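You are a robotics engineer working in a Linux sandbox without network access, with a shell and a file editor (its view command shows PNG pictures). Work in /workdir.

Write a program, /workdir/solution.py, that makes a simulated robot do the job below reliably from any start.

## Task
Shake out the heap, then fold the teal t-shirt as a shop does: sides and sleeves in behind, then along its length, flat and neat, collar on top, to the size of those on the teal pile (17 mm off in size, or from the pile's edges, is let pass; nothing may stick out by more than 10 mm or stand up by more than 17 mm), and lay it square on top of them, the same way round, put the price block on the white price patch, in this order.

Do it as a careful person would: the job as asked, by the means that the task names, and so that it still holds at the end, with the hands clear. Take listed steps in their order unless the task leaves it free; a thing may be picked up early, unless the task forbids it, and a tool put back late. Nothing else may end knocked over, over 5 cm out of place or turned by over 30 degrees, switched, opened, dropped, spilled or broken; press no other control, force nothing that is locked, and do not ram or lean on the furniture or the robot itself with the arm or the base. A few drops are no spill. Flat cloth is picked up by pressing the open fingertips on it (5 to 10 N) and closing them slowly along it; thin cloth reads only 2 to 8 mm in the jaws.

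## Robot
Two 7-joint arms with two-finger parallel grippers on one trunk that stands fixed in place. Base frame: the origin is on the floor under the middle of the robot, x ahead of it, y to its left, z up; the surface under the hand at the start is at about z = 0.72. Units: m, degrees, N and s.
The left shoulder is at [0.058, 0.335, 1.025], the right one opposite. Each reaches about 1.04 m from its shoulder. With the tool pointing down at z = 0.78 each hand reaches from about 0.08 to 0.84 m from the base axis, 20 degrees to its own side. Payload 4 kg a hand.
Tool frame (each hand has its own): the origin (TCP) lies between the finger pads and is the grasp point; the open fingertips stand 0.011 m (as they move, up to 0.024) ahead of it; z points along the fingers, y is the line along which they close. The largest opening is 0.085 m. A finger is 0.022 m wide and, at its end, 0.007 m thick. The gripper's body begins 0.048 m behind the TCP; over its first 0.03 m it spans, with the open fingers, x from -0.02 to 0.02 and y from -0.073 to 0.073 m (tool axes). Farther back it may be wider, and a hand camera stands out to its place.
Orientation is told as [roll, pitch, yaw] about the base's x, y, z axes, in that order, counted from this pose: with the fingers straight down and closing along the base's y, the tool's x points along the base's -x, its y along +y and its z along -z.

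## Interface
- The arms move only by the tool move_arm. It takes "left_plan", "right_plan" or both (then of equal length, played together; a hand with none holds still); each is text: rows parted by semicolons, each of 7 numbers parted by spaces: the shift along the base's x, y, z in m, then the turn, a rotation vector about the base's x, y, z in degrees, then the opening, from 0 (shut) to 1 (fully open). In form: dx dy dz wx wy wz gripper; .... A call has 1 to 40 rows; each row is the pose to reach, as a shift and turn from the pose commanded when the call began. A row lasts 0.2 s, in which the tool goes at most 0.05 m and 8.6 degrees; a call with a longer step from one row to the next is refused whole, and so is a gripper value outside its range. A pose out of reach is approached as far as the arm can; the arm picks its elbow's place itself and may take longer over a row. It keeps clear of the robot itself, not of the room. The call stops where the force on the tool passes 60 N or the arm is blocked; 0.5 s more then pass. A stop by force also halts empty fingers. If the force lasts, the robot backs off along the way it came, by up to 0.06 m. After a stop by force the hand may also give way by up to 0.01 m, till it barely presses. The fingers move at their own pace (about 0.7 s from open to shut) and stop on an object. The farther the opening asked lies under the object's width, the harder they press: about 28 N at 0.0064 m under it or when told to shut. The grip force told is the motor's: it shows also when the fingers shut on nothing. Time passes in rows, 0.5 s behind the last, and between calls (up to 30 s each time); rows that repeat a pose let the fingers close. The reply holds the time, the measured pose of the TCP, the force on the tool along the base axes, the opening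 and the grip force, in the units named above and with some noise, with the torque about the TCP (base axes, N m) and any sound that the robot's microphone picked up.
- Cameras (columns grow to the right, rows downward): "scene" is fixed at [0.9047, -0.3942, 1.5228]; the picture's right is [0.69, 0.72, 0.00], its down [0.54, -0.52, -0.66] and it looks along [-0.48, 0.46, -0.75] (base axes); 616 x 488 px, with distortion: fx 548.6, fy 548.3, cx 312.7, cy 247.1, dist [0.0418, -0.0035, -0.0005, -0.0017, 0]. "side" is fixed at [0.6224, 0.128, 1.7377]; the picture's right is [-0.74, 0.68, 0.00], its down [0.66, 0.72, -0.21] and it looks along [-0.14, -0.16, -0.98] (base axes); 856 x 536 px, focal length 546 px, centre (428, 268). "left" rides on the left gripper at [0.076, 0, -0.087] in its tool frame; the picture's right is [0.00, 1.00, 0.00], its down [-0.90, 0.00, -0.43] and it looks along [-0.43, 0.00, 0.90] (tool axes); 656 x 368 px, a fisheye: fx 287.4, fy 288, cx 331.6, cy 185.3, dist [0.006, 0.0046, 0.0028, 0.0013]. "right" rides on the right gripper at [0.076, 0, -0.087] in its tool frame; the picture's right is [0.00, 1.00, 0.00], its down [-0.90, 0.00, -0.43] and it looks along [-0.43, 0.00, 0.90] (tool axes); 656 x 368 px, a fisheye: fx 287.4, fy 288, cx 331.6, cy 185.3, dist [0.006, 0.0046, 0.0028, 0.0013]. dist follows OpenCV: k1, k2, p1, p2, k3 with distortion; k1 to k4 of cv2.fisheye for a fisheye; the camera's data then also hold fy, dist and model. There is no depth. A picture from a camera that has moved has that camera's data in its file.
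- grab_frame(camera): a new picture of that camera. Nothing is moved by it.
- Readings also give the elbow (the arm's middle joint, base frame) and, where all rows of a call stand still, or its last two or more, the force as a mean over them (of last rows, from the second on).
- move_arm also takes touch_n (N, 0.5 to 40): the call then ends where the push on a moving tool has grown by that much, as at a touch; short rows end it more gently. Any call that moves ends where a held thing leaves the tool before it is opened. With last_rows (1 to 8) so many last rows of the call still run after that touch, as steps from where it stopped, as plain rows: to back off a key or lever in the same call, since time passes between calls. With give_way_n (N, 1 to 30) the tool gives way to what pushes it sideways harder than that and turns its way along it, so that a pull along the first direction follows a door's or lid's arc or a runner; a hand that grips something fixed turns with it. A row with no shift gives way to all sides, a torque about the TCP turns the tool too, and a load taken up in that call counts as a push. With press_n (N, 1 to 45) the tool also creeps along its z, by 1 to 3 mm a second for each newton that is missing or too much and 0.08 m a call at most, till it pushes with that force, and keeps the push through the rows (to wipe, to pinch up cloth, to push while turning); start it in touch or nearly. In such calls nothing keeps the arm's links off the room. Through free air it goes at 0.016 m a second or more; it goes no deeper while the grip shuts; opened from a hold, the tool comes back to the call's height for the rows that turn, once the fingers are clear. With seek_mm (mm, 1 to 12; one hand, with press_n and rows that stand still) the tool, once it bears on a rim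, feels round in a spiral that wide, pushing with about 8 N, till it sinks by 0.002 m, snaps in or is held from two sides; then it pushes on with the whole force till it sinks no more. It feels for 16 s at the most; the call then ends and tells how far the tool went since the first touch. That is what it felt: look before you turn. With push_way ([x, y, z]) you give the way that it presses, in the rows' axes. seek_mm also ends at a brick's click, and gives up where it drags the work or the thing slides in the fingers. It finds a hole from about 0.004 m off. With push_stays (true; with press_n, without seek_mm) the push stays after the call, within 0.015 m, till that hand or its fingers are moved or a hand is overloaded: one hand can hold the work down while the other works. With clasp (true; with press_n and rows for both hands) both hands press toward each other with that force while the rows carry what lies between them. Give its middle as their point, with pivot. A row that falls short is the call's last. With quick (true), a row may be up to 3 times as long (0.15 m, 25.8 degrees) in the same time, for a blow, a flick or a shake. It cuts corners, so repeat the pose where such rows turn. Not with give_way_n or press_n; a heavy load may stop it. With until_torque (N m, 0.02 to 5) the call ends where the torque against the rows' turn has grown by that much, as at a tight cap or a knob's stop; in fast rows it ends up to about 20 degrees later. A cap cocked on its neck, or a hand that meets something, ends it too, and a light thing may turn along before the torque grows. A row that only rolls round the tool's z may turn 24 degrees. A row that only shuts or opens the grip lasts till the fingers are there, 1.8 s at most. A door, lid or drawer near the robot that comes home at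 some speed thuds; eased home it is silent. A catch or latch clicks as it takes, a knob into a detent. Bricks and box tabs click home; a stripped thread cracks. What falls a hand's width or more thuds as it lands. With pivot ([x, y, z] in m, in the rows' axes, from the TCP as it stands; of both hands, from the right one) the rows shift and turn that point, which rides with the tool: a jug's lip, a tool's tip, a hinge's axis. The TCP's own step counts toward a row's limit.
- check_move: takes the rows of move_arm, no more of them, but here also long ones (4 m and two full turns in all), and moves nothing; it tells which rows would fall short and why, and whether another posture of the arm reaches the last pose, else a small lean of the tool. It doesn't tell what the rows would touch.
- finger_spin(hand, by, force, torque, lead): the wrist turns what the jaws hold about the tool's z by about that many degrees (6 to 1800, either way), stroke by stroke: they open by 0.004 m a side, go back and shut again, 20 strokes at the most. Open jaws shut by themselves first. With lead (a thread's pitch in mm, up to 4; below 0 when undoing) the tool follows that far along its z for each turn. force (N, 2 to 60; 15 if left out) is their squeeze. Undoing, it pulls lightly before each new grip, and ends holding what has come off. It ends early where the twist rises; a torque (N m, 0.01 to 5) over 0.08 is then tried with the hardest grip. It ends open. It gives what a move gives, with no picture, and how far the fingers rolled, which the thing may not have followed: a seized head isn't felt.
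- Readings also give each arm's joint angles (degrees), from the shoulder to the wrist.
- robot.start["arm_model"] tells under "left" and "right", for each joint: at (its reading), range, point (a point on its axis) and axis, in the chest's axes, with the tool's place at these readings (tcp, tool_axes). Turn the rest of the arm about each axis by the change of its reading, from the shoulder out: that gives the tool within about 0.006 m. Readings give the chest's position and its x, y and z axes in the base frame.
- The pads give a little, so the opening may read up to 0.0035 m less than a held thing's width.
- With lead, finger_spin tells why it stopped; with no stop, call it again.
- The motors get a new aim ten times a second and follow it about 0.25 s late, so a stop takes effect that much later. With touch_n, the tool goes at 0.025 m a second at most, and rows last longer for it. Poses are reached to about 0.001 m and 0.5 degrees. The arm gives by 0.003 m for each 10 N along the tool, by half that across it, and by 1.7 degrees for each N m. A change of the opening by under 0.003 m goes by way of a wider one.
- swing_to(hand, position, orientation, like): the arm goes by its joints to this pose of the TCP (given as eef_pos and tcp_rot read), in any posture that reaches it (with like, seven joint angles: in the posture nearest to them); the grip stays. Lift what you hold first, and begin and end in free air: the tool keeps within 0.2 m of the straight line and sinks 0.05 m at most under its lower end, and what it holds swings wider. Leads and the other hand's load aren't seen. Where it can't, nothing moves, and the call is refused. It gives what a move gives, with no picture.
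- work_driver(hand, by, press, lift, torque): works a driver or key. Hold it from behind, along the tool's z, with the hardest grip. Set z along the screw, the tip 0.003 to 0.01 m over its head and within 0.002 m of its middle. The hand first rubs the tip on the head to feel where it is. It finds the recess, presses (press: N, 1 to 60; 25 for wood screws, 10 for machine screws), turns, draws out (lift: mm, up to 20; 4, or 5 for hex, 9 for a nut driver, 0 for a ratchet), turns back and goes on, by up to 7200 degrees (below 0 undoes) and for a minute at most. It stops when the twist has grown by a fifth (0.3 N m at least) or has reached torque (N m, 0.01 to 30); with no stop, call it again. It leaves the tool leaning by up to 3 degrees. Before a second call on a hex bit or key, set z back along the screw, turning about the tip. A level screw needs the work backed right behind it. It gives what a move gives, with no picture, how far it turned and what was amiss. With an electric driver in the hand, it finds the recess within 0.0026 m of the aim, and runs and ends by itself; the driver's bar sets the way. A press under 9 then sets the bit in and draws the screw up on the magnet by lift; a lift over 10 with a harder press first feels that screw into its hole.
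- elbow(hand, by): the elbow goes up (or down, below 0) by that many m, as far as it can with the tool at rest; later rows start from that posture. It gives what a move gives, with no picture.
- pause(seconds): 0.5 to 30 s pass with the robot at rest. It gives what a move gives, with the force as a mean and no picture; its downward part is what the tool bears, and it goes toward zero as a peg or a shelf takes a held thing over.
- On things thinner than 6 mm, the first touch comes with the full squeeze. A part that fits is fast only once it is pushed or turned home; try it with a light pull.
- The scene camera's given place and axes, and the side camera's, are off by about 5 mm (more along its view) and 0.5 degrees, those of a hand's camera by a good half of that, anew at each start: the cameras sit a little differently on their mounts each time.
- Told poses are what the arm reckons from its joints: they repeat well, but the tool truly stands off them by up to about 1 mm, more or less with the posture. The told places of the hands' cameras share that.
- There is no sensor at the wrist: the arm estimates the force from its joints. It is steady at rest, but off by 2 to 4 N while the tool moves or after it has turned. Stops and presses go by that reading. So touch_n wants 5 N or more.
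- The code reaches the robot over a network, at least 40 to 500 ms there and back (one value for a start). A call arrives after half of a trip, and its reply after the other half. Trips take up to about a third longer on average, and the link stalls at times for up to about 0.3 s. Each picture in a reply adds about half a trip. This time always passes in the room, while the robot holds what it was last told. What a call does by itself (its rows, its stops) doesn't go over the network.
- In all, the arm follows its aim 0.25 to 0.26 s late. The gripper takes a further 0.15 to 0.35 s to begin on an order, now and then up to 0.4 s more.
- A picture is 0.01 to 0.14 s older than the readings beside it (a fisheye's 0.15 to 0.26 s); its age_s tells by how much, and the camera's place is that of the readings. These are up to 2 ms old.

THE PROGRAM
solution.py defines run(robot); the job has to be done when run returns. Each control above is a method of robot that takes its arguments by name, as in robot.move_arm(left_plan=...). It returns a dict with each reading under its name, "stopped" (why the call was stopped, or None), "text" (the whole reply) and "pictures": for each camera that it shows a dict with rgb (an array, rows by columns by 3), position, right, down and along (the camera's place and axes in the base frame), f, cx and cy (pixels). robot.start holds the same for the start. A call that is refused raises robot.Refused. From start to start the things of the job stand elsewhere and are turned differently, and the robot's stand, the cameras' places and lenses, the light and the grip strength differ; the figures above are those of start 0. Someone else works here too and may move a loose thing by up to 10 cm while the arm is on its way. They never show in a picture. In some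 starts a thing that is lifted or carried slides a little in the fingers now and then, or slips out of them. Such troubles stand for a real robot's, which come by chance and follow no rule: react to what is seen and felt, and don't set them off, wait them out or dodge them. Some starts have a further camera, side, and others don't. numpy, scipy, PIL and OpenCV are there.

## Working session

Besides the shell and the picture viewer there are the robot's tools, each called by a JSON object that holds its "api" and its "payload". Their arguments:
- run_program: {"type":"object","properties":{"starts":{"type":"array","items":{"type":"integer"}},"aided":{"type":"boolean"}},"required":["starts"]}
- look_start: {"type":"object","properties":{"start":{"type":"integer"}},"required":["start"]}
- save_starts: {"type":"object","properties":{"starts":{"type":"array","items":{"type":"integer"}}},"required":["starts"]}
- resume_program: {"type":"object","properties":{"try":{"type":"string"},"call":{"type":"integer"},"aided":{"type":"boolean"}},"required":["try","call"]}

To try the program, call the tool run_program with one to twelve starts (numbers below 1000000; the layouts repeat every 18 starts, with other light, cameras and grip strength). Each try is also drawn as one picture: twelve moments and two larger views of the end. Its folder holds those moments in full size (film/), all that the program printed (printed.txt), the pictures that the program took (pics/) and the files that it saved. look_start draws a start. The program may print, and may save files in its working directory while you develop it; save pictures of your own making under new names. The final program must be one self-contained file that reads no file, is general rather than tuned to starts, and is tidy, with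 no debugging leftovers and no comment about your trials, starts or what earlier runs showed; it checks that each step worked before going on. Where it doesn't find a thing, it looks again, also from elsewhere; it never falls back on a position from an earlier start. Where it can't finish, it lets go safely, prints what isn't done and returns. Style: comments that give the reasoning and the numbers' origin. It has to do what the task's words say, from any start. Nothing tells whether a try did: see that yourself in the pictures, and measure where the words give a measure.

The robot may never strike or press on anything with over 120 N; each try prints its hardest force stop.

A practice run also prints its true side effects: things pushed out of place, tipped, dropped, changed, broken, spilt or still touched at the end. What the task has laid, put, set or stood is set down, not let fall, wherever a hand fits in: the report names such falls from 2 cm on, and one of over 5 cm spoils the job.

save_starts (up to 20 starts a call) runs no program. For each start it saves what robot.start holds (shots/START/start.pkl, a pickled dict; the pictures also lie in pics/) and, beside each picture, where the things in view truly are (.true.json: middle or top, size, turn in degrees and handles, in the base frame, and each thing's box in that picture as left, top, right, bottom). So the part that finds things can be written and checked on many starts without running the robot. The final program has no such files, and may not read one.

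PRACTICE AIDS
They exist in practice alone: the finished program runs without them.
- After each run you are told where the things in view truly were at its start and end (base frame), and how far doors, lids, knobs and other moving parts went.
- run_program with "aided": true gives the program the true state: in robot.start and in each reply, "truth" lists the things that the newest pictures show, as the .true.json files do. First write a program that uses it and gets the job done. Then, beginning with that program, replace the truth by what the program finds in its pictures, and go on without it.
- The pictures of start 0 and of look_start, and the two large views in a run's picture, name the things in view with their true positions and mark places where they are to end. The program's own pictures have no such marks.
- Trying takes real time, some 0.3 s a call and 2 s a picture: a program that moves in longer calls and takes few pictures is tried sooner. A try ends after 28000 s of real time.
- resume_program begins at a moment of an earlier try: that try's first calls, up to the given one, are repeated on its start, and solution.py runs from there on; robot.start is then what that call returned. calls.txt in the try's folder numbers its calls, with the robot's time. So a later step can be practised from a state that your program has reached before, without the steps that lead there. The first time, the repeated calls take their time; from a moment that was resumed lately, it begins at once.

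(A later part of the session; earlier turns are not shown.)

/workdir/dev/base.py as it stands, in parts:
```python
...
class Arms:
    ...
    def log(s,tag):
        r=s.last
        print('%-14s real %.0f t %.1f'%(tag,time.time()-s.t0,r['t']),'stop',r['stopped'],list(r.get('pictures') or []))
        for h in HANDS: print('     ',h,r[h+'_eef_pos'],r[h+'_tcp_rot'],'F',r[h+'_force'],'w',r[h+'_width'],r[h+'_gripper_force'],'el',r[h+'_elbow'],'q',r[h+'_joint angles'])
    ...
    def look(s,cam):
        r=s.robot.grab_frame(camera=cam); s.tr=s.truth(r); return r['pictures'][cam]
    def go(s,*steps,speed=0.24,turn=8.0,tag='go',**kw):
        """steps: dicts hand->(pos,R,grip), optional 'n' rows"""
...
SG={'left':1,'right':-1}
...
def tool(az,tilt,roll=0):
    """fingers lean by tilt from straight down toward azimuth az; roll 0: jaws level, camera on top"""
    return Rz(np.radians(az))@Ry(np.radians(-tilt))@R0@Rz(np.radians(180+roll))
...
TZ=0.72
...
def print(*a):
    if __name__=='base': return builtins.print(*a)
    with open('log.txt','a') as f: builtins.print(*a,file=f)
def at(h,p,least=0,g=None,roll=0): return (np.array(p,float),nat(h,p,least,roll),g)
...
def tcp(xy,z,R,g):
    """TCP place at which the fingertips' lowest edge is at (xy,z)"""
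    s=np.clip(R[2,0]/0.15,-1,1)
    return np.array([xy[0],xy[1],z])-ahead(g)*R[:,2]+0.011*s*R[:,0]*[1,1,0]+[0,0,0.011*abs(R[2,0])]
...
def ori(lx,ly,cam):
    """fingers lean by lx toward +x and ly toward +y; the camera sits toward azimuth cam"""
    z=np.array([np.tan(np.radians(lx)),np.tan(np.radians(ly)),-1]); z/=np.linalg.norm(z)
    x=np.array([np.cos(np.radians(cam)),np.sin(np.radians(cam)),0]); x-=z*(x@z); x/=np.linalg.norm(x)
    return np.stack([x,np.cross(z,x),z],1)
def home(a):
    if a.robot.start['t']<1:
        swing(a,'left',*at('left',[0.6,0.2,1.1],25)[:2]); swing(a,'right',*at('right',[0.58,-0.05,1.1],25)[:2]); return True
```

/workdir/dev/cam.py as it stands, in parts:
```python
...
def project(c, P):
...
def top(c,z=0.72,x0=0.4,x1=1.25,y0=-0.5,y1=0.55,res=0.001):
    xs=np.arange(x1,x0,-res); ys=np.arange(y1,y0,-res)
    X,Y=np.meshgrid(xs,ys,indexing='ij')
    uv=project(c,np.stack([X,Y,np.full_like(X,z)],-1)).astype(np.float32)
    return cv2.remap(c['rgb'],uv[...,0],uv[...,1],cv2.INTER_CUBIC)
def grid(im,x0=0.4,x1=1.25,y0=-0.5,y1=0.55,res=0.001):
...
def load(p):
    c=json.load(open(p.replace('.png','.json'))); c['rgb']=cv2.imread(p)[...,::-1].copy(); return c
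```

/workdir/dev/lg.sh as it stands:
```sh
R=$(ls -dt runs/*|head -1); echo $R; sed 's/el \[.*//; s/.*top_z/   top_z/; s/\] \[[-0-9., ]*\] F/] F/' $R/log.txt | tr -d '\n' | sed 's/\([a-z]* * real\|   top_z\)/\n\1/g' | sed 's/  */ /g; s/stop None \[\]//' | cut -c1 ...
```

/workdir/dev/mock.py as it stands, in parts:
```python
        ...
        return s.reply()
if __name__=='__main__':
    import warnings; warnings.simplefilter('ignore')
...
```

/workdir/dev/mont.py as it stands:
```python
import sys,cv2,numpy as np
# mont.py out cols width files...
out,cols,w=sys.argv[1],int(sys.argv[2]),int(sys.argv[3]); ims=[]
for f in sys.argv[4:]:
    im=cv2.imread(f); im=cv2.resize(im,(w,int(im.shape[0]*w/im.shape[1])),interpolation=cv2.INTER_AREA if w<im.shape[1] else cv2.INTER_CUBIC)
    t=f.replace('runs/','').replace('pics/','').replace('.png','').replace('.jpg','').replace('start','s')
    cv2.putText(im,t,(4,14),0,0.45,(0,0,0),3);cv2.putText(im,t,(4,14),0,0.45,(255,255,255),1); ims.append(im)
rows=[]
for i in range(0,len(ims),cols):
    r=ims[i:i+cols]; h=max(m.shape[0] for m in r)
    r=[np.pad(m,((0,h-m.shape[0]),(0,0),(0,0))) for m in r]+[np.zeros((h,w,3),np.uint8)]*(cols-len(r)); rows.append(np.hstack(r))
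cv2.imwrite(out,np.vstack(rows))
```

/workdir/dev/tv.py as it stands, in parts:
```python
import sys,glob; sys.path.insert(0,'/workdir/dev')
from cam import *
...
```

View /workdir/pics/m.png

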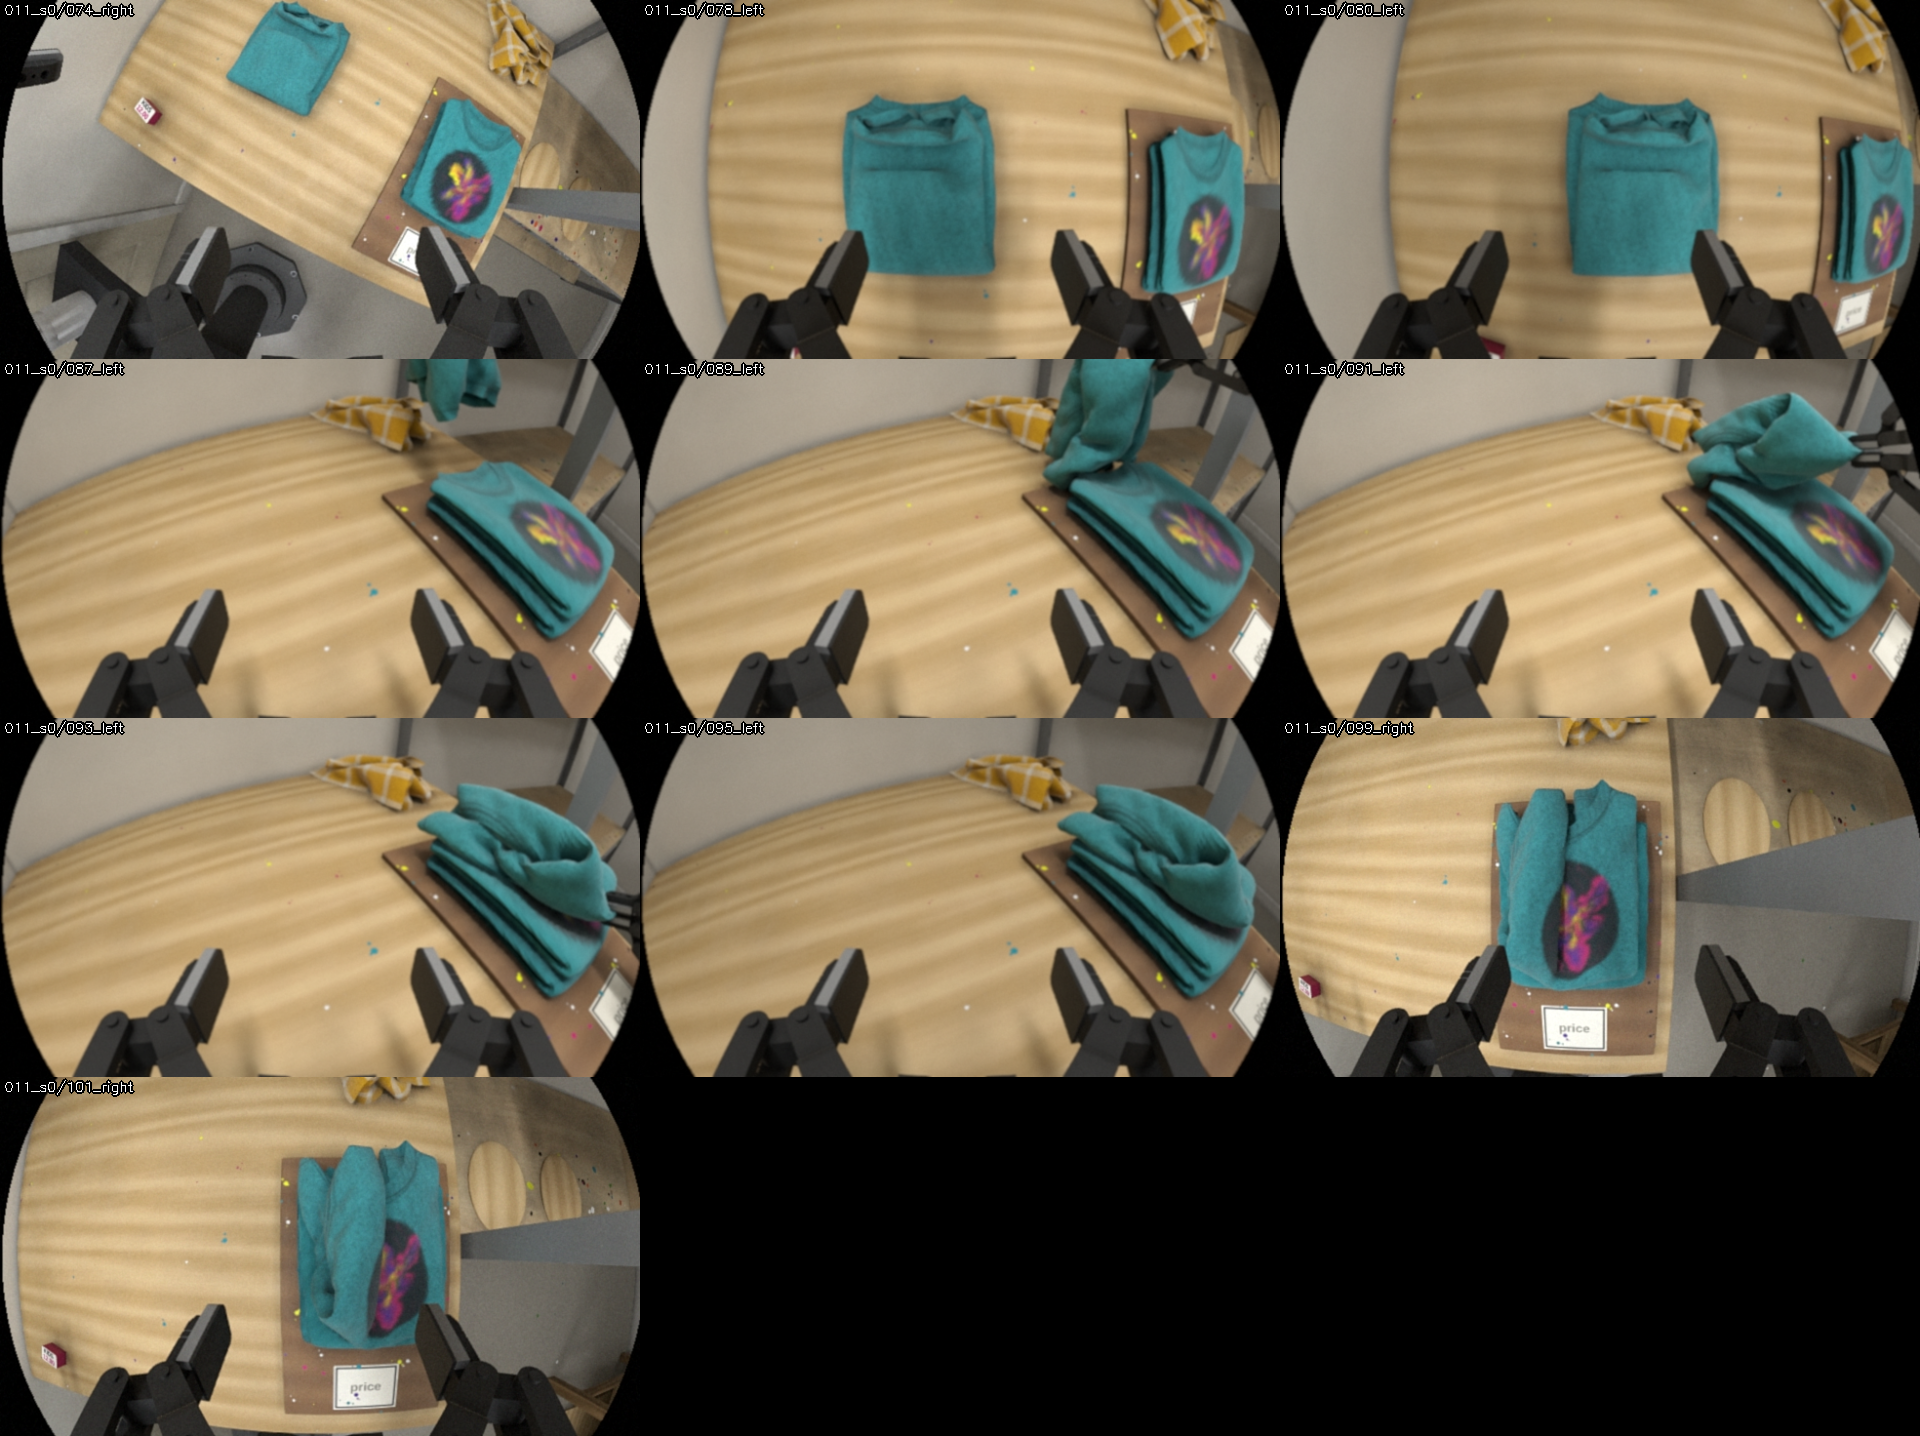

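View /workdir/pics/m2.png

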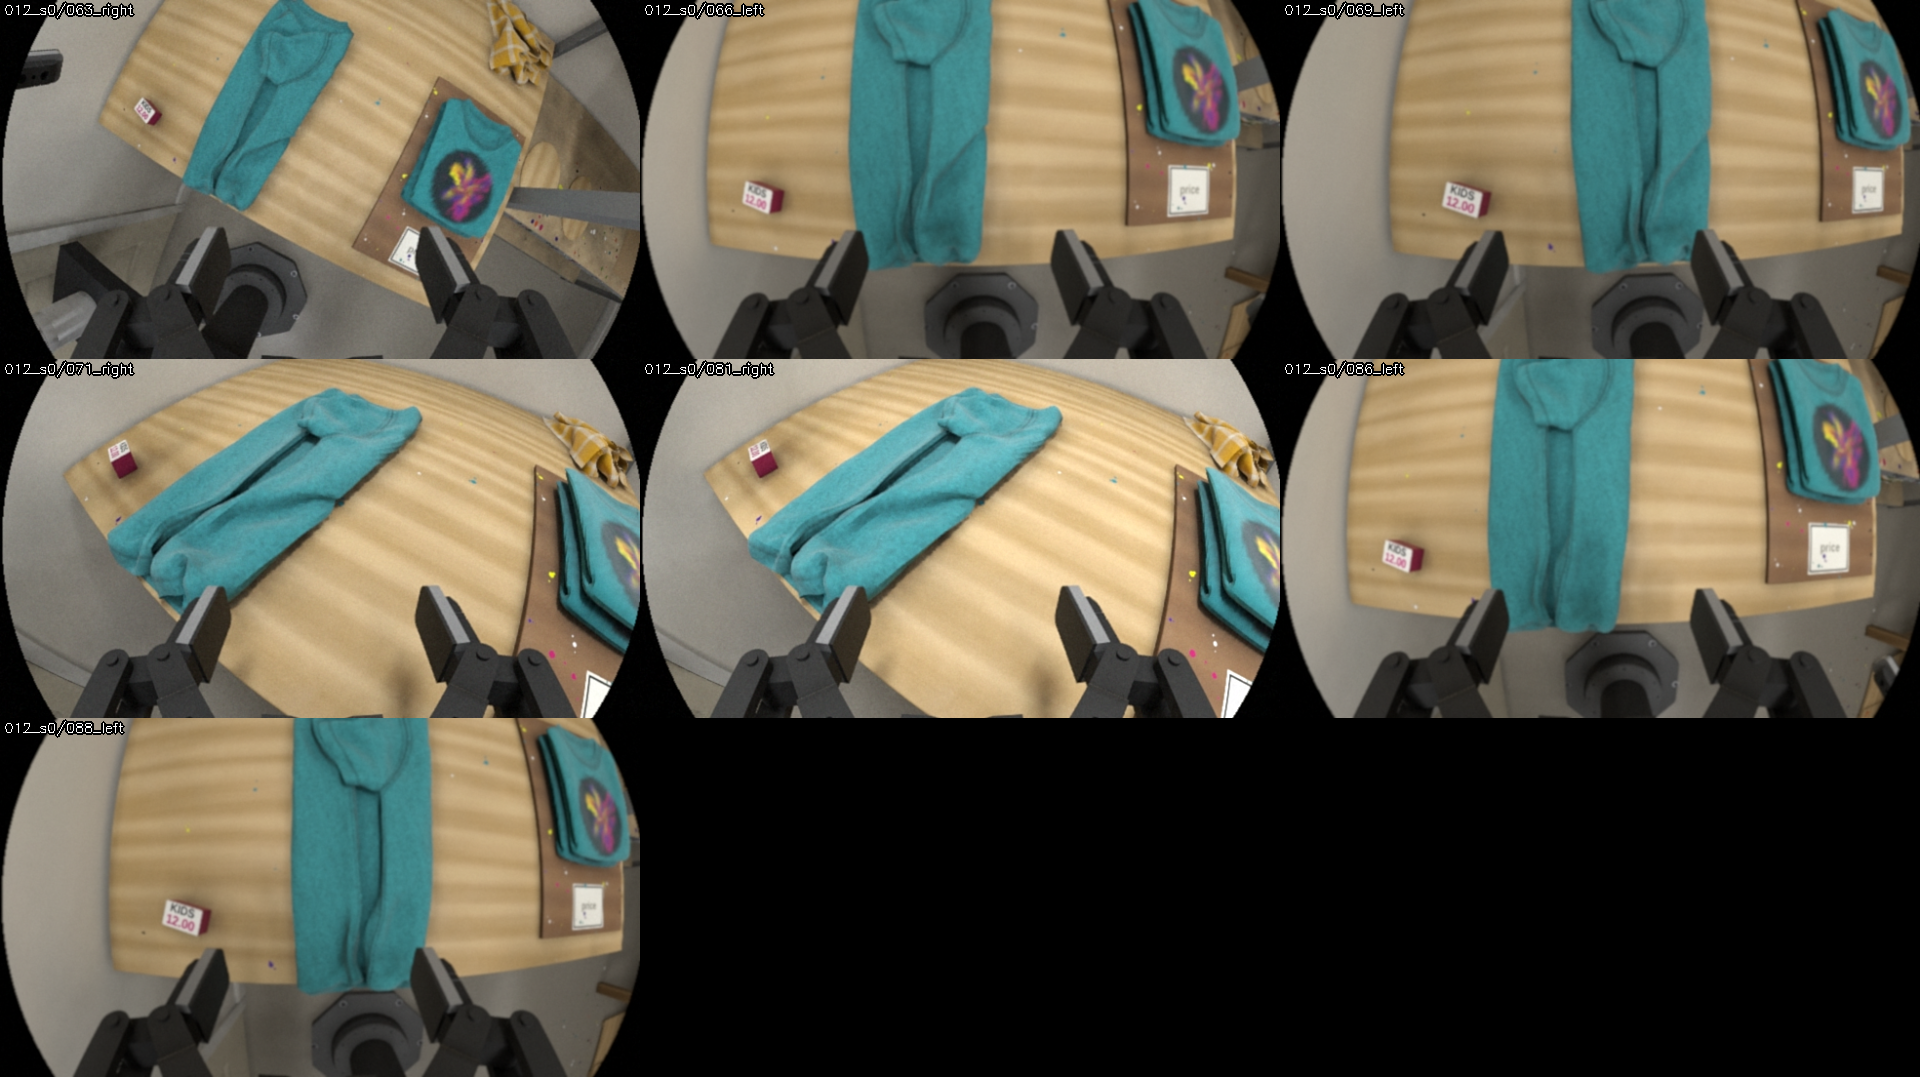

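```bash
cd /workdir; cat > dev/st.py <<'EOF'
import sys; sys.path.insert(0,'/workdir/dev')
from cam import *
def height(cs,k,z0=0.71,z1=0.79,dz=0.001,win=5):
    zs=np.arange(z0,z1,dz); V=[]
    cs=[dict(c,rgb=np.log(c['rgb'].astype(np.float32).sum(2)+30)) for c in cs]
    G=lambda a,s:cv2.GaussianBlur(a,(0,0),s)
    for z in zs:
        I=[]
        for c in cs:
            a=top(c,z=z,**k); a=G(a,0.8)-G(a,4); I.append(a/np.sqrt(G(a*a,win)+1e-5))
        V.append(G(np.var(I,0),win))
    V=np.array(V); return zs[V.argmin(0)],V.min(0)
def show(files,k,base):
    cs=[load(f) for f in files]; H,q=height(cs,k,0.71,base+0.08)
    im=grid(top(cs[0],z=base+0.015,**k),**k)[...,::-1]
    h=cv2.applyColorMap(np.clip((H-base+0.005)/0.065*255,0,255).astype(np.uint8),cv2.COLORMAP_TURBO)
    for r in range(20,H.shape[0],30):
        for c in range(10,H.shape[1]-20,30): cv2.putText(h,'%d'%round((H[r,c]-base)*1000),(c-8,r+4),0,0.35,(0,0,0))
    return np.hstack([im,h])
if __name__=='__main__':
    x,y,base=map(float,sys.argv[1:4])
    cv2.imwrite('/workdir/pics/h.png',show(sys.argv[4:],dict(x0=x-0.17,x1=x+0.17,y0=y-0.15,y1=y+0.15,res=0.0007),base))
EOF
python3 dev/st.py 0.79 0.127 0.72 runs/011_start0/pics/0{78,80}_left.png; cp pics/h.png pics/h1.png; python3 dev/st.py 0.65 0.127 0.72 runs/012_start0/pics/0{86,88}_left.png; python3 dev/mont.py pics/m.png 2 860 pics/h1.png pics/h.png
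```

```text
(no output)
```

View /workdir/pics/m.png

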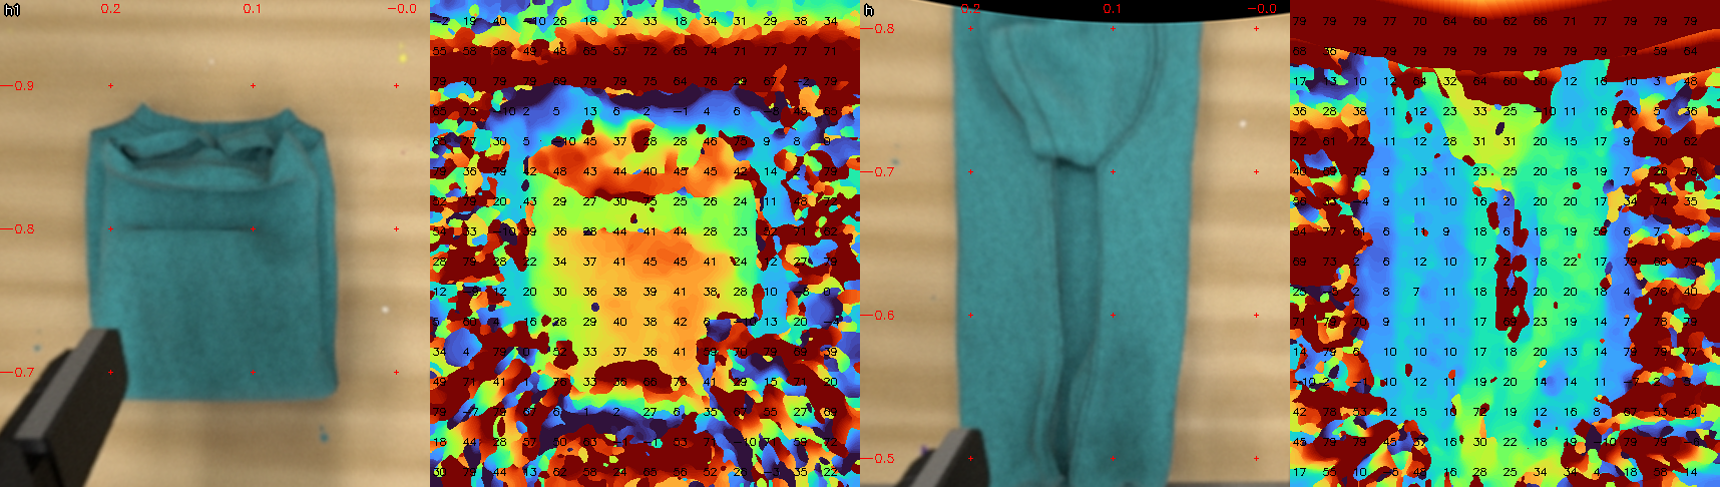

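```bash
cd /workdir; sed -n '2,14p' dev/cam.py > dev/vis.py; cat >> dev/vis.py <<'EOF'
from scipy import ndimage as ndi
X0,Y0,RES=0.4,-0.45,0.001
def plan(c,z=TZ):
    X,Y=np.meshgrid(X0+RES*np.arange(800),Y0+RES*np.arange(950),indexing='ij')
    uv=project(c,np.stack([X,Y,np.full_like(X,z)],-1)).astype(np.float32)
    return cv2.remap(c['rgb'],uv[...,0],uv[...,1],cv2.INTER_LINEAR)
def teal(im):
    r,g,b=np.moveaxis(cv2.GaussianBlur(im.astype(np.float32),(0,0),1),-1,0)
    return (g-r>0.1*(g+r)+3)&(b-r>0.08*(b+r)+3)&(b<1.5*g)
def cloth(c,z=TZ+0.005):
    m=ndi.binary_fill_holes(ndi.binary_opening(teal(plan(c,z)),iterations=3)); m[:,:int((-0.13-Y0)/RES)]=0
    l,n=ndi.label(m); m=l==1+np.argmax(np.bincount(l.ravel())[1:])
    return np.argwhere(m)*RES+[X0,Y0]
def pinch(a,tg,op=0.45,z=TZ+0.0005,hover=0.08):
    S=lambda dz,g:{h:(tcp(xy,z+dz,R,g),R,g) for h,(xy,R) in tg.items()}
    a.go(S(hover,op),S(0.015,op),{**S(0,op),'n':2},*[S(-0.0003*(i%2),op*(1-i/6)) for i in range(1,7)],{**S(0.001,0),'n':4},tag='pinch')
def stereo(a,h,x,y,z=0.95):
    for dy in (-0.05,0.05):
        a.go({h:([x-0.03,y+dy,z],tool(0,25),1)}); c=a.look(h)
    return c
EOF
cat > dev/e6.py <<'EOF'
def tuck(a,tg,s,over,back):
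    pinch(a,tg,op=0.42)
    S=lambda d,z,g=0:{h:(tcp((xy[0],xy[1]+s*d),TZ+z,R,g),R,g) for h,(xy,R) in tg.items()}
    a.go(S(-0.03,0.06),S(-0.11,0.15),S(-back,0.16),{**S(-back+0.03,0.135),'speed':0.15},{**S(over-0.08,0.055),'speed':0.15},{**S(over-0.025,0.03),'speed':0.15},{**S(over-0.012,0.012),'speed':0.1},tag='tuck')
    a.look('side')
    a.go(S(over-0.008,0.012,0.25),{**S(over-0.003,0.012,0.25),'n':3},{**S(over+0.03,0.011,0.25),'n':3},S(over+0.03,0.1,0.25))
def view(a):
    a.go({'left':at('left',[0.66,0.22,1.05],25,1),'right':at('right',[0.55,-0.08,1.0],25,1)}); return cloth(stereo(a,'left',0.7,0.15,1.03))
def main(robot):
    a=Arms(robot); mock=home(a); yc=0.127
    a.go({'left':([0.8,0.25,0.9],tool(0,20),0.42),'right':([0.52,0.05,0.9],tool(5,20),0.42)})
    tuck(a,{'left':((0.84,yc+0.092),tool(0,22)),'right':((0.535,yc+0.092),tool(0,25))},1,0.03,0.19)
    P=view(a); e=lambda x,f:f(P[abs(P[:,0]-x)<0.01,1]) if not mock else f([0.06,0.25])
    print('edges',[(x,e(x,np.min),e(x,np.max)) for x in (0.535,0.6,0.7,0.8,0.84)])
    a.go({'left':([0.8,0.1,0.9],tool(0,30),0.42),'right':([0.52,0.0,0.9],tool(5,20),0.42)})
    tuck(a,{'left':((0.84,e(0.83,np.max)-0.19),tool(0,28)),'right':((0.535,e(0.545,np.max)-0.19),tool(0,20))},-1,0.0,0.22)
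    P=view(a); print('edges',[(x,e(x,np.min),e(x,np.max)) for x in (0.535,0.6,0.7,0.8,0.84)])
    x=P[:,0].max()-0.225 if not mock else 0.68; yl,yr=e(x,np.max)-0.022,e(x,np.min)+0.022
    RL=lambda t:ori(t,-14,90); RR=lambda t,l=14:ori(t,l,-90)
    a.go({'left':([0.62,0.25,0.95],RL(0),0.55),'right':([0.6,0.0,0.95],RR(0),0.55)})
    pinch(a,{'left':((x,yl),RL(0)),'right':((x,yr),RR(0))},op=0.55)
    w=(yl-yr)/2
    def S(x,y,z,t,g=0,l=(-24,0)):
        o={}
        for h,R in (('left',ori(t,l[0],90)),('right',ori(t,l[1],-90))): o[h]=(np.array([x,y+SG[h]*w,z])-0.02*R[:,2],R,g)
        return o
    ym=(yl+yr)/2
    a.go(S(x,ym,0.85,0,l=(-14,14)),S(x,ym,1.02,20,l=(-14,14))); a.look('scene'); a.look('left')
    x0,y=0.652,-0.254
    a.go(S(0.78,-0.1,1.05,40),S(x0+0.28,y,1.03,58,l=(-40,0)),{'n':3},S(x0+0.28,y,0.95,58,l=(-40,0))); a.look('left')
    a.go(S(x0+0.15,y,0.88,50,l=(-30,0)),S(x0+0.03,y,0.815,45),S(x0,y,0.79,45),speed=0.15); a.look('left')
    a.go({**S(x0-0.003,y,0.793,45,0.3),'n':2},{**S(x0-0.006,y,0.793,45,0.3),'n':2},{**S(x0-0.045,y,0.793,45,0.3),'n':4},S(x0-0.06,y,0.9,45,0.3))
    a.go({'left':at('left',[0.62,0.1,0.95],50,1)},{'right':([0.68,-0.25,1.0],tool(0,25),1)}); stereo(a,'right',0.75,-0.24,0.98)
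    a.go({'left':at('left',[0.66,-0.02,0.8],70,1)}); a.look('left')
    a.log('end')
EOF
cat dev/base.py dev/vis.py dev/e6.py > solution.py; python3 dev/mock.py
```

```text
call 4 rows 18 {'arms': 0.003} {'left': [11, 69, 6, 48, -3, 42, -9], 'right': [65, 66, 17, 57, 9, 44, -65]}
call 5 rows 19 {'arms': 0.001, 'left short': -0.007, 'left joint4': -1.569} {'left': [11, 68, 10, 49, -8, 42, -4], 'right': [65, 67, 17, 52, 8, 49, -65]}
call 7 rows 9 {'arms': -0.018} {'left': [7, 61, 9, 47, -8, 50, -1], 'right': [64, 68, 16, 33, 7, 67, -62]}
call 8 rows 9 {'arms': 0.018} {'left': [14, 24, 7, 80, -4, 51, 3], 'right': [24, 19, -3, 97, 2, 38, -1]}Traceback (most recent call last):
  File "/workdir/dev/mock.py", line 51, in <module>
    g=runpy.run_path('/workdir/solution.py'); g.get('main',g['run'])(m); builtins.print('mock ok, t',m.t,'calls',m.n)
                                              ~~~~~~~~~~~~~~~~~~~~~~^^^
  File "/workdir/solution.py", line 183, in main
    P=view(a); e=lambda x,f:f(P[abs(P[:,0]-x)<0.01,1]) if not mock else f([0.06,0.25])
  File "/workdir/solution.py", line 178, in view
    a.go({'left':at('left',[0.66,0.22,1.05],25,1),'right':at('right',[0.55,-0.08,1.0],25,1)}); return cloth(stereo(a,'left',0.7,0.15,1.03))
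                                                                                                      ~~~~~^^^^^^^^^^^^^^^^^^^^^^^^^^^^^^^^
  File "/workdir/solution.py", line 161, in cloth
    m=ndi.binary_fill_holes(ndi.binary_opening(teal(plan(c,z)),iterations=3)); m[:,:int((-0.13-Y0)/RES)]=0
                                                    ~~~~^^^^^
  File "/workdir/solution.py", line 155, in plan
    uv=project(c,np.stack([X,Y,np.full_like(X,z)],-1)).astype(np.float32)
       ^^^^^^^^^^^^^^^^^^^^^^^^^^^^^^^^^^^^^^^^^^^^^^^^^^^^^^
AttributeError: 'NoneType' object has no attribute 'astype'
```

```bash
cd /workdir; sed -i "13a\\    return np.stack([f*a+c['cx'],fy*b+c['cy']],-1)" dev/vis.py; sed -n 10,16p dev/vis.py
sed -i "s/((0.84,yc+0.092),tool(0,22))/((0.84,yc+0.092),tool(-4,30))/; s/((0.535,yc+0.092),tool(0,25))/((0.53,yc+0.092),tool(8,50))/; s/e(0.83,np.max)-0.19),tool(0,28))/e(0.83,np.max)-0.19),tool(-4,30))/; s/e(0.545,np.max)-0.19),tool(0,20))/e(0.545,np.max)-0.19),tool(8,50))/" dev/e6.py
cat dev/base.py dev/vis.py dev/e6.py > solution.py; python3 dev/mock.py
```

```text
        z=np.maximum(z,1e-3); a,b=x/z,y/z
        if k is not None:
            r2=np.minimum(a*a+b*b,2); g=1+r2*(k[0]+r2*(k[1]+r2*k[4]))
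            a,b=a*g+2*k[2]*a*b+k[3]*(r2+2*a*a), b*g+k[2]*(r2+2*b*b)+2*k[3]*a*b
    return np.stack([f*a+c['cx'],fy*b+c['cy']],-1)
from scipy import ndimage as ndi
X0,Y0,RES=0.4,-0.45,0.001
call 7 rows 9 {'arms': 0.036} {'left': [4, 56, 1, 63, -1, 32, 1], 'right': [86, 65, 39, 68, 20, 31, -82]}
call 15 rows 20 {'arms': 0.02} {'left': [24, 69, 7, 49, 6, 33, -23], 'right': [93, 72, 56, 110, 24, -13, -96]}
call 18 rows 7 {'right jump': -27.821} {'left': [8, 25, -3, 80, 2, 51, -1], 'right': [3, 23, -34, 97, 22, 40, -19]}
call 28 rows 16 {'post': -0.028, 'left jump': -26.487, 'left short': -0.004, 'left joint4': -1.182} {'left': [37, 77, 42, 18, -46, 29, -99], 'right': [0, 51, 0, 71, 10, 0, -100]}
call 30 rows 12 {'post': -0.028} {'left': [61, 59, 23, 84, -51, -4, -86], 'right': [5, 44, 7, 124, 6, -33, -99]}
mock ok, t 71.60000000000001 calls 39
```

```bash
cd /workdir; sed -i "s/tool(8,50))},-1/tool(12,30))},-1/; s/tool(8,50)/tool(12,45)/; s/ori(t,l,-90)/ori(t,l,90)/; s/ori(t,l\[1\],-90)/ori(t,l[1],90)/; s/1.03,58,l=(-40,0)/1.03,64,l=(-45,0)/; s/0.95,58,l=(-40,0)/0.95,64,l=(-45,0)/" dev/e6.py
cat dev/base.py dev/vis.py dev/e6.py > solution.py; python3 dev/mock.py
```

```text
call 15 rows 20 {'arms': 0.017} {'left': [24, 69, 7, 49, 6, 33, -23], 'right': [61, 51, 19, 98, 24, 9, -63]}
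call 28 rows 16 {'arms': 0.04, 'post': 0.019} {'left': [37, 73, 23, 30, -22, 13, -101], 'right': [13, 53, 24, 77, 38, -17, 37]}
call 30 rows 12 {'post': 0.019, 'arms': 0.037} {'left': [63, 59, 26, 84, -28, -3, -111], 'right': [24, 48, 33, 125, 28, -38, 50]}
call 32 rows 11 {'arms': 0.037} {'left': [76, 47, 39, 91, -30, 7, -112], 'right': [28, 25, 36, 132, 36, -23, 50]}
mock ok, t 70.80000000000001 calls 39
```

{"api": "resume_program", "payload": {"try": "runs/008_start0", "call": 28, "aided": true}}

```text
start 0: the program ran to its end; ended at 172 s after 37 calls; force stops 0; side effects: none; picture: runs/013_start0/film.png
truly, at the start (base frame, m): teal t-shirt middle [0.745, 0.146, 0.752], its own corners (two of the hem, then the upper outer ends) [[0.666, 0.141, 0.721], [0.738, 0.151, 0.721], [0.794, 0.048, 0.721], [0.69, 0.223, 0.721]], the middle of its top edge [0.829, 0.124, 0.725], 20% lying open; price block middle [0.563, 0.337, 0.735], turned -105.0 degrees; white price patch top [0.568, -0.25, 0.729], turned -90.0 degrees; market board middle [0.703, -0.251, 0.724], turned -90.0 degrees; folded teal t-shirt middle [0.751, -0.254, 0.76], turned -89.0 degrees; folded teal t-shirt middle [0.749, -0.251, 0.739], turned -92.0 degrees
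truly, at the end (base frame, m): teal t-shirt middle [0.747, -0.255, 0.784], its own corners (two of the hem, then the upper outer ends) [[0.844, -0.335, 0.793], [0.83, -0.152, 0.775], [0.809, -0.237, 0.778], [0.808, -0.235, 0.785]], the middle of its top edge [0.847, -0.275, 0.776], 30% lying open; price block middle [0.563, 0.337, 0.735], turned -105.0 degrees; white price patch top [0.568, -0.25, 0.729], turned -90.0 degrees; folded teal t-shirt middle [0.75, -0.254, 0.76], turned -89.0 degrees; market board middle [0.703, -0.251, 0.724], turned -90.0 degrees; folded teal t-shirt middle [0.749, -0.251, 0.739], turned -92.0 degrees; yellow tea towel middle [1.068, -0.274, 0.743], its own corners [[1.048, -0.239, 0.721], [1.015, -0.359, 0.726], [1.049, -0.353, 0.768], [1.193, -0.172, 0.72]], 22% lying open
```

```bash
cd /workdir; . dev/lg.sh; grep edges $R/log.txt; python3 dev/mont.py pics/m.png 4 490 $R/pics/*.png
```

```text
runs/013_start0

go real 2 t 76.1  left [0.7993, 0.2492, 0.9014] F [-0.7, 3.0, -4.5] w 0.0359 0.0 right [0.5201, 0.0498, 0.9003] F [-1.4, 0.2, -0.8] w 0.0359 0.1 
pinch real 65 t 87.0  left [0.837, 0.2197, 0.7481] F [-0.3, 2.5, -2.2] w 0.0027 28.1 right [0.5209, 0.2185, 0.7486] F [-2.8, -1.5, 4.8] w 0.0048 4.5 
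tuck real 99 t 92.2  left [0.8389, 0.2371, 0.7567] F [-0.9, 2.9, -3.4] w 0.0027 27.8 right [0.5208, 0.2336, 0.7539] F [-1.9, -1.7, 0.3] w 0.0032 27.7 
 top_z': 0.753, 'own_corners': [[0.523, 0.016, 0.746], [0.546, 0.236, 0.73], [0.814, 0.125, 0.728], [0.82, -0.046, 0.736]], 'lies_open': 0.68, 'neck': [0.897, 0.148, 0.722]}
go real 118 t 95.7  left [0.8374, 0.2791, 0.846] F [-1.0, 2.3, -4.5] w 0.0208 0.1 right [0.5214, 0.277, 0.8443] F [-1.5, -1.7, -0.4] w 0.0212 0.0 
go real 121 t 98.9  left [0.6604, 0.2204, 1.0496] F [-1.8, 2.6, -3.4] w 0.0853 0.1 right [0.5492, -0.0787, 1.0] F [-1.3, -1.6, 1.0] w 0.0853 0.1 
go real 124 t 100.9  left [0.6695, 0.1013, 1.0307] F [-1.3, 2.2, -4.2] w 0.0853 0.0 right [0.549, -0.0788, 1.0] F [-1.2, -0.1, -0.9] w 0.0853 0.0 
 top_z': 0.752, 'own_corners': [[0.515, 0.025, 0.745], [0.547, 0.245, 0.736], [0.814, 0.128, 0.728], [0.821, -0.041, 0.736]], 'lies_open': 0.69, 'neck': [0.897, 0.153, 0.722]}
go real 128 t 103.4  left [0.6701, 0.198, 1.0292] F [-0.8, 2.0, -4.0] w 0.0853 0.1 right [0.5495, -0.0796, 0.9996] F [-1.6, -1.0, 0.0] w 0.0853 0.0 
 top_z': 0.752, 'own_corners': [[0.515, 0.025, 0.745], [0.547, 0.245, 0.736], [0.814, 0.128, 0.728], [0.821, -0.041, 0.736]], 'lies_open': 0.69, 'neck': [0.897, 0.153, 0.722]}edges [(0.535, np.float64
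go real 132 t 105.9  left [0.7998, 0.0999, 0.8997] F [-1.5, 2.3, -4.4] w 0.0359 0.1 right [0.5203, 0.0004, 0.9] F [-2.5, -1.0, -0.4] w 0.0363 0.0 
pinch real 192 t 116.4  left [0.8373, 0.0695, 0.7481] F [-1.1, 0.7, -1.5] w 0.0053 3.9 right [0.5324, 0.0732, 0.7488] F [-0.5, -0.5, 2.7] w 0.0053 3.0 
tuck real 225 t 121.1  left [0.8385, 0.0813, 0.7582] F [-1.5, 4.0, -3.0] w 0.0048 2.6 right [0.5331, 0.0838, 0.7568] F [-1.8, -1.2, 0.2] w 0.0032 28.2 
 top_z': 0.749, 'own_corners': [[0.523, 0.101, 0.721], [0.539, 0.251, 0.737], [0.815, 0.114, 0.725], [0.813, 0.211, 0.728]], 'lies_open': 0.48, 'neck': [0.898, 0.147, 0.722]}
go real 242 t 123.8  left [0.8371, 0.039, 0.8461] F [-1.0, 2.5, -5.0] w 0.0208 0.0 right [0.5325, 0.0421, 0.8466] F [-1.0, -0.9, -0.9] w 0.0212 0.0 
go real 246 t 126.6  left [0.6605, 0.2205, 1.0493] F [-0.9, 1.4, -4.2] w 0.0853 0.1 right [0.5501, -0.0793, 0.9995] F [-1.1, -1.3, 0.2] w 0.0853 0.1 
go real 248 t 128.8  left [0.6696, 0.0999, 1.0301] F [-1.5, 3.6, -4.5] w 0.0853 0.0 right [0.5501, -0.0795, 0.9995] F [-2.1, -0.5, 1.1] w 0.0853 0.1 
 top_z': 0.744, 'own_corners': [[0.523, 0.1, 0.722], [0.538, 0.254, 0.736], [0.815, 0.11, 0.725], [0.817, 0.202, 0.731]], 'lies_open': 0.5, 'neck': [0.899, 0.12, 0.722]}
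go real 251 t 131.1  left [0.6702, 0.199, 1.0309] F [0.0, 3.5, -4.0] w 0.0853 0.0 right [0.5501, -0.0797, 0.9994] F [-2.1, -0.8, 0.3] w 0.0853 0.0 
 top_z': 0.744, 'own_corners': [[0.523, 0.1, 0.722], [0.538, 0.254, 0.736], [0.815, 0.11, 0.725], [0.817, 0.202, 0.731]], 'lies_open': 0.5, 'neck': [0.899, 0.12, 0.722]}edges [(0.535, np.float64(0.059
go real 257 t 135.6  left [0.6195, 0.2511, 0.9496] F [-0.6, 2.8, -2.7] w 0.0473 0.0 right [0.6005, -0.001, 0.9514] F [-1.0, -0.7, 0.6] w 0.0473 0.1 
pinch real 333 t 146.5  left [0.6848, 0.2048, 0.7492] F [-0.2, 3.2, 2.3] w 0.0076 4.5 right [0.6855, 0.0884, 0.7508] F [-2.0, -0.1, 4.0] w 0.0076 8.8 
go real 353 t 148.6  left [0.6762, 0.2137, 1.0357] F [-0.7, -0.1, -3.3] w 0.0044 27.6 right [0.6741, 0.0792, 1.0335] F [-0.7, 1.9, -1.0] w 0.0067 7.4 
 top_z': 1.032, 'own_corners': [[0.695, 0.086, 0.826], [0.675, 0.254, 0.839], [0.675, 0.162, 0.856], [0.698, 0.183, 0.876]], 'lies_open': 0.12, 'neck': [0.701, 0.132, 0.818]}
 top_z': 1.032, 'own_corners': [[0.698, 0.086, 0.826], [0.677, 0.254, 0.839], [0.675, 0.162, 0.856], [0.699, 0.183, 0.876]], 'lies_open': 0.12, 'neck': [0.702, 0.132, 0.818]}
go real 390 t 153.1  left [0.9151, -0.1838, 0.9523] F [-1.8, 2.5, -3.3] w 0.004 27.7 right [0.9154, -0.3179, 0.96] F [-1.9, 2.9, -0.8] w 0.0063 6.2 
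 top_z': 0.961, 'own_corners': [[0.969, -0.328, 0.766], [0.944, -0.157, 0.775], [0.934, -0.231, 0.798], [0.952, -0.231, 0.81]], 'lies_open': 0.13, 'neck': [0.968, -0.269, 0.766]}
go real 421 t 156.4  left [0.6394, -0.1831, 0.8094] F [-0.7, 1.7, -4.0] w 0.004 27.4 right [0.6384, -0.3166, 0.8049] F [-1.5, 4.7, -0.4] w 0.0063 5.7 
 top_z': 0.808, 'own_corners': [[0.844, -0.335, 0.793], [0.831, -0.152, 0.775], [0.81, -0.237, 0.778], [0.808, -0.235, 0.785]], 'lies_open': 0.3, 'neck': [0.847, -0.275, 0.776]}
go real 443 t 160.3  left [0.5787, -0.1835, 0.9137] F [-1.3, 4.5, -2.6] w 0.026 0.1 right [0.5774, -0.3181, 0.9125] F [-0.7, -0.2, -0.9] w 0.0252 0.1 
go real 448 t 166.3  left [0.6195, 0.1002, 0.9492] F [-1.5, 3.0, -3.2] w 0.0853 0.0 right [0.6804, -0.249, 0.9989] F [-0.2, -0.3, -0.7] w 0.0853 0.1 
go real 451 t 168.1  left [0.6194, 0.1001, 0.9491] F [-0.7, 3.7, -3.7] w 0.0853 0.0 right [0.7199, -0.2913, 0.9814] F [-2.1, -0.4, -0.6] w 0.0853 0.0 
 top_z': 0.808, 'own_corners': [[0.844, -0.335, 0.793], [0.83, -0.152, 0.775], [0.809, -0.237, 0.778], [0.808, -0.235, 0.785]], 'lies_open': 0.3, 'neck': [0.847, -0.275, 0.776]}
go real 454 t 169.6  left [0.6194, 0.1001, 0.9492] F [-0.8, 3.7, -3.3] w 0.0853 0.1 right [0.7196, -0.1907, 0.9795] F [-1.2, -2.0, 0.9] w 0.0853 0.0 
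 top_z': 0.808, 'own_corners': [[0.844, -0.335, 0.793], [0.83, -0.152, 0.775], [0.809, -0.237, 0.778], [0.808, -0.235, 0.785]], 'lies_open': 0.3, 'neck': [0.847, -0.275, 0.776]}
go real 457 t 171.6  left [0.661, -0.0194, 0.8005] F [-1.5, 3.6, -3.3] w 0.0853 0.0 right [0.7194, -0.1895, 0.9794] F [-0.6, -0.7, 0.4] w 0.0853 0.1 
 top_z': 0.808, 'own_corners': [[0.844, -0.335, 0.793], [0.83, -0.152, 0.775], [0.809, -0.237, 0.778], [0.808, -0.235, 0.785]], 'lies_open': 0.3, 'neck': [0.847, -0.275, 0.776]}
end real 458 t 171.6  left [0.661, -0.0194, 0.8005] F [-1.5, 3.6, -3.3] w 0.0853 0.0 right [0.7194, -0.1895, 0.9794] F [-0.6, -0.7, 0.4] w 0.0853 0.1 

edges [(0.535, np.float64(0.045999999999999985), np.float64(0.26499999999999996)), (0.6, np.float64(-0.0020000000000000018), np.float64(0.23900000000000005)), (0.7, np.float64(-0.006000000000000005), np.float64(0.24200000000000005)), (0.8, np.float64(-0.061), np.float64(0.25499999999999995)), (0.84, np.float64(-0.02100000000000002), np.float64(0.25899999999999995))]
edges [(0.535, np.float64(0.059), np.float64(0.26599999999999996)), (0.6, np.float64(0.063), np.float64(0.23200000000000004)), (0.7, np.float64(0.061), np.float64(0.23200000000000004)), (0.8, np.float64(0.05299999999999999), np.float64(0.23500000000000004)), (0.84, np.float64(0.05099999999999999), np.float64(0.23700000000000004))]
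```

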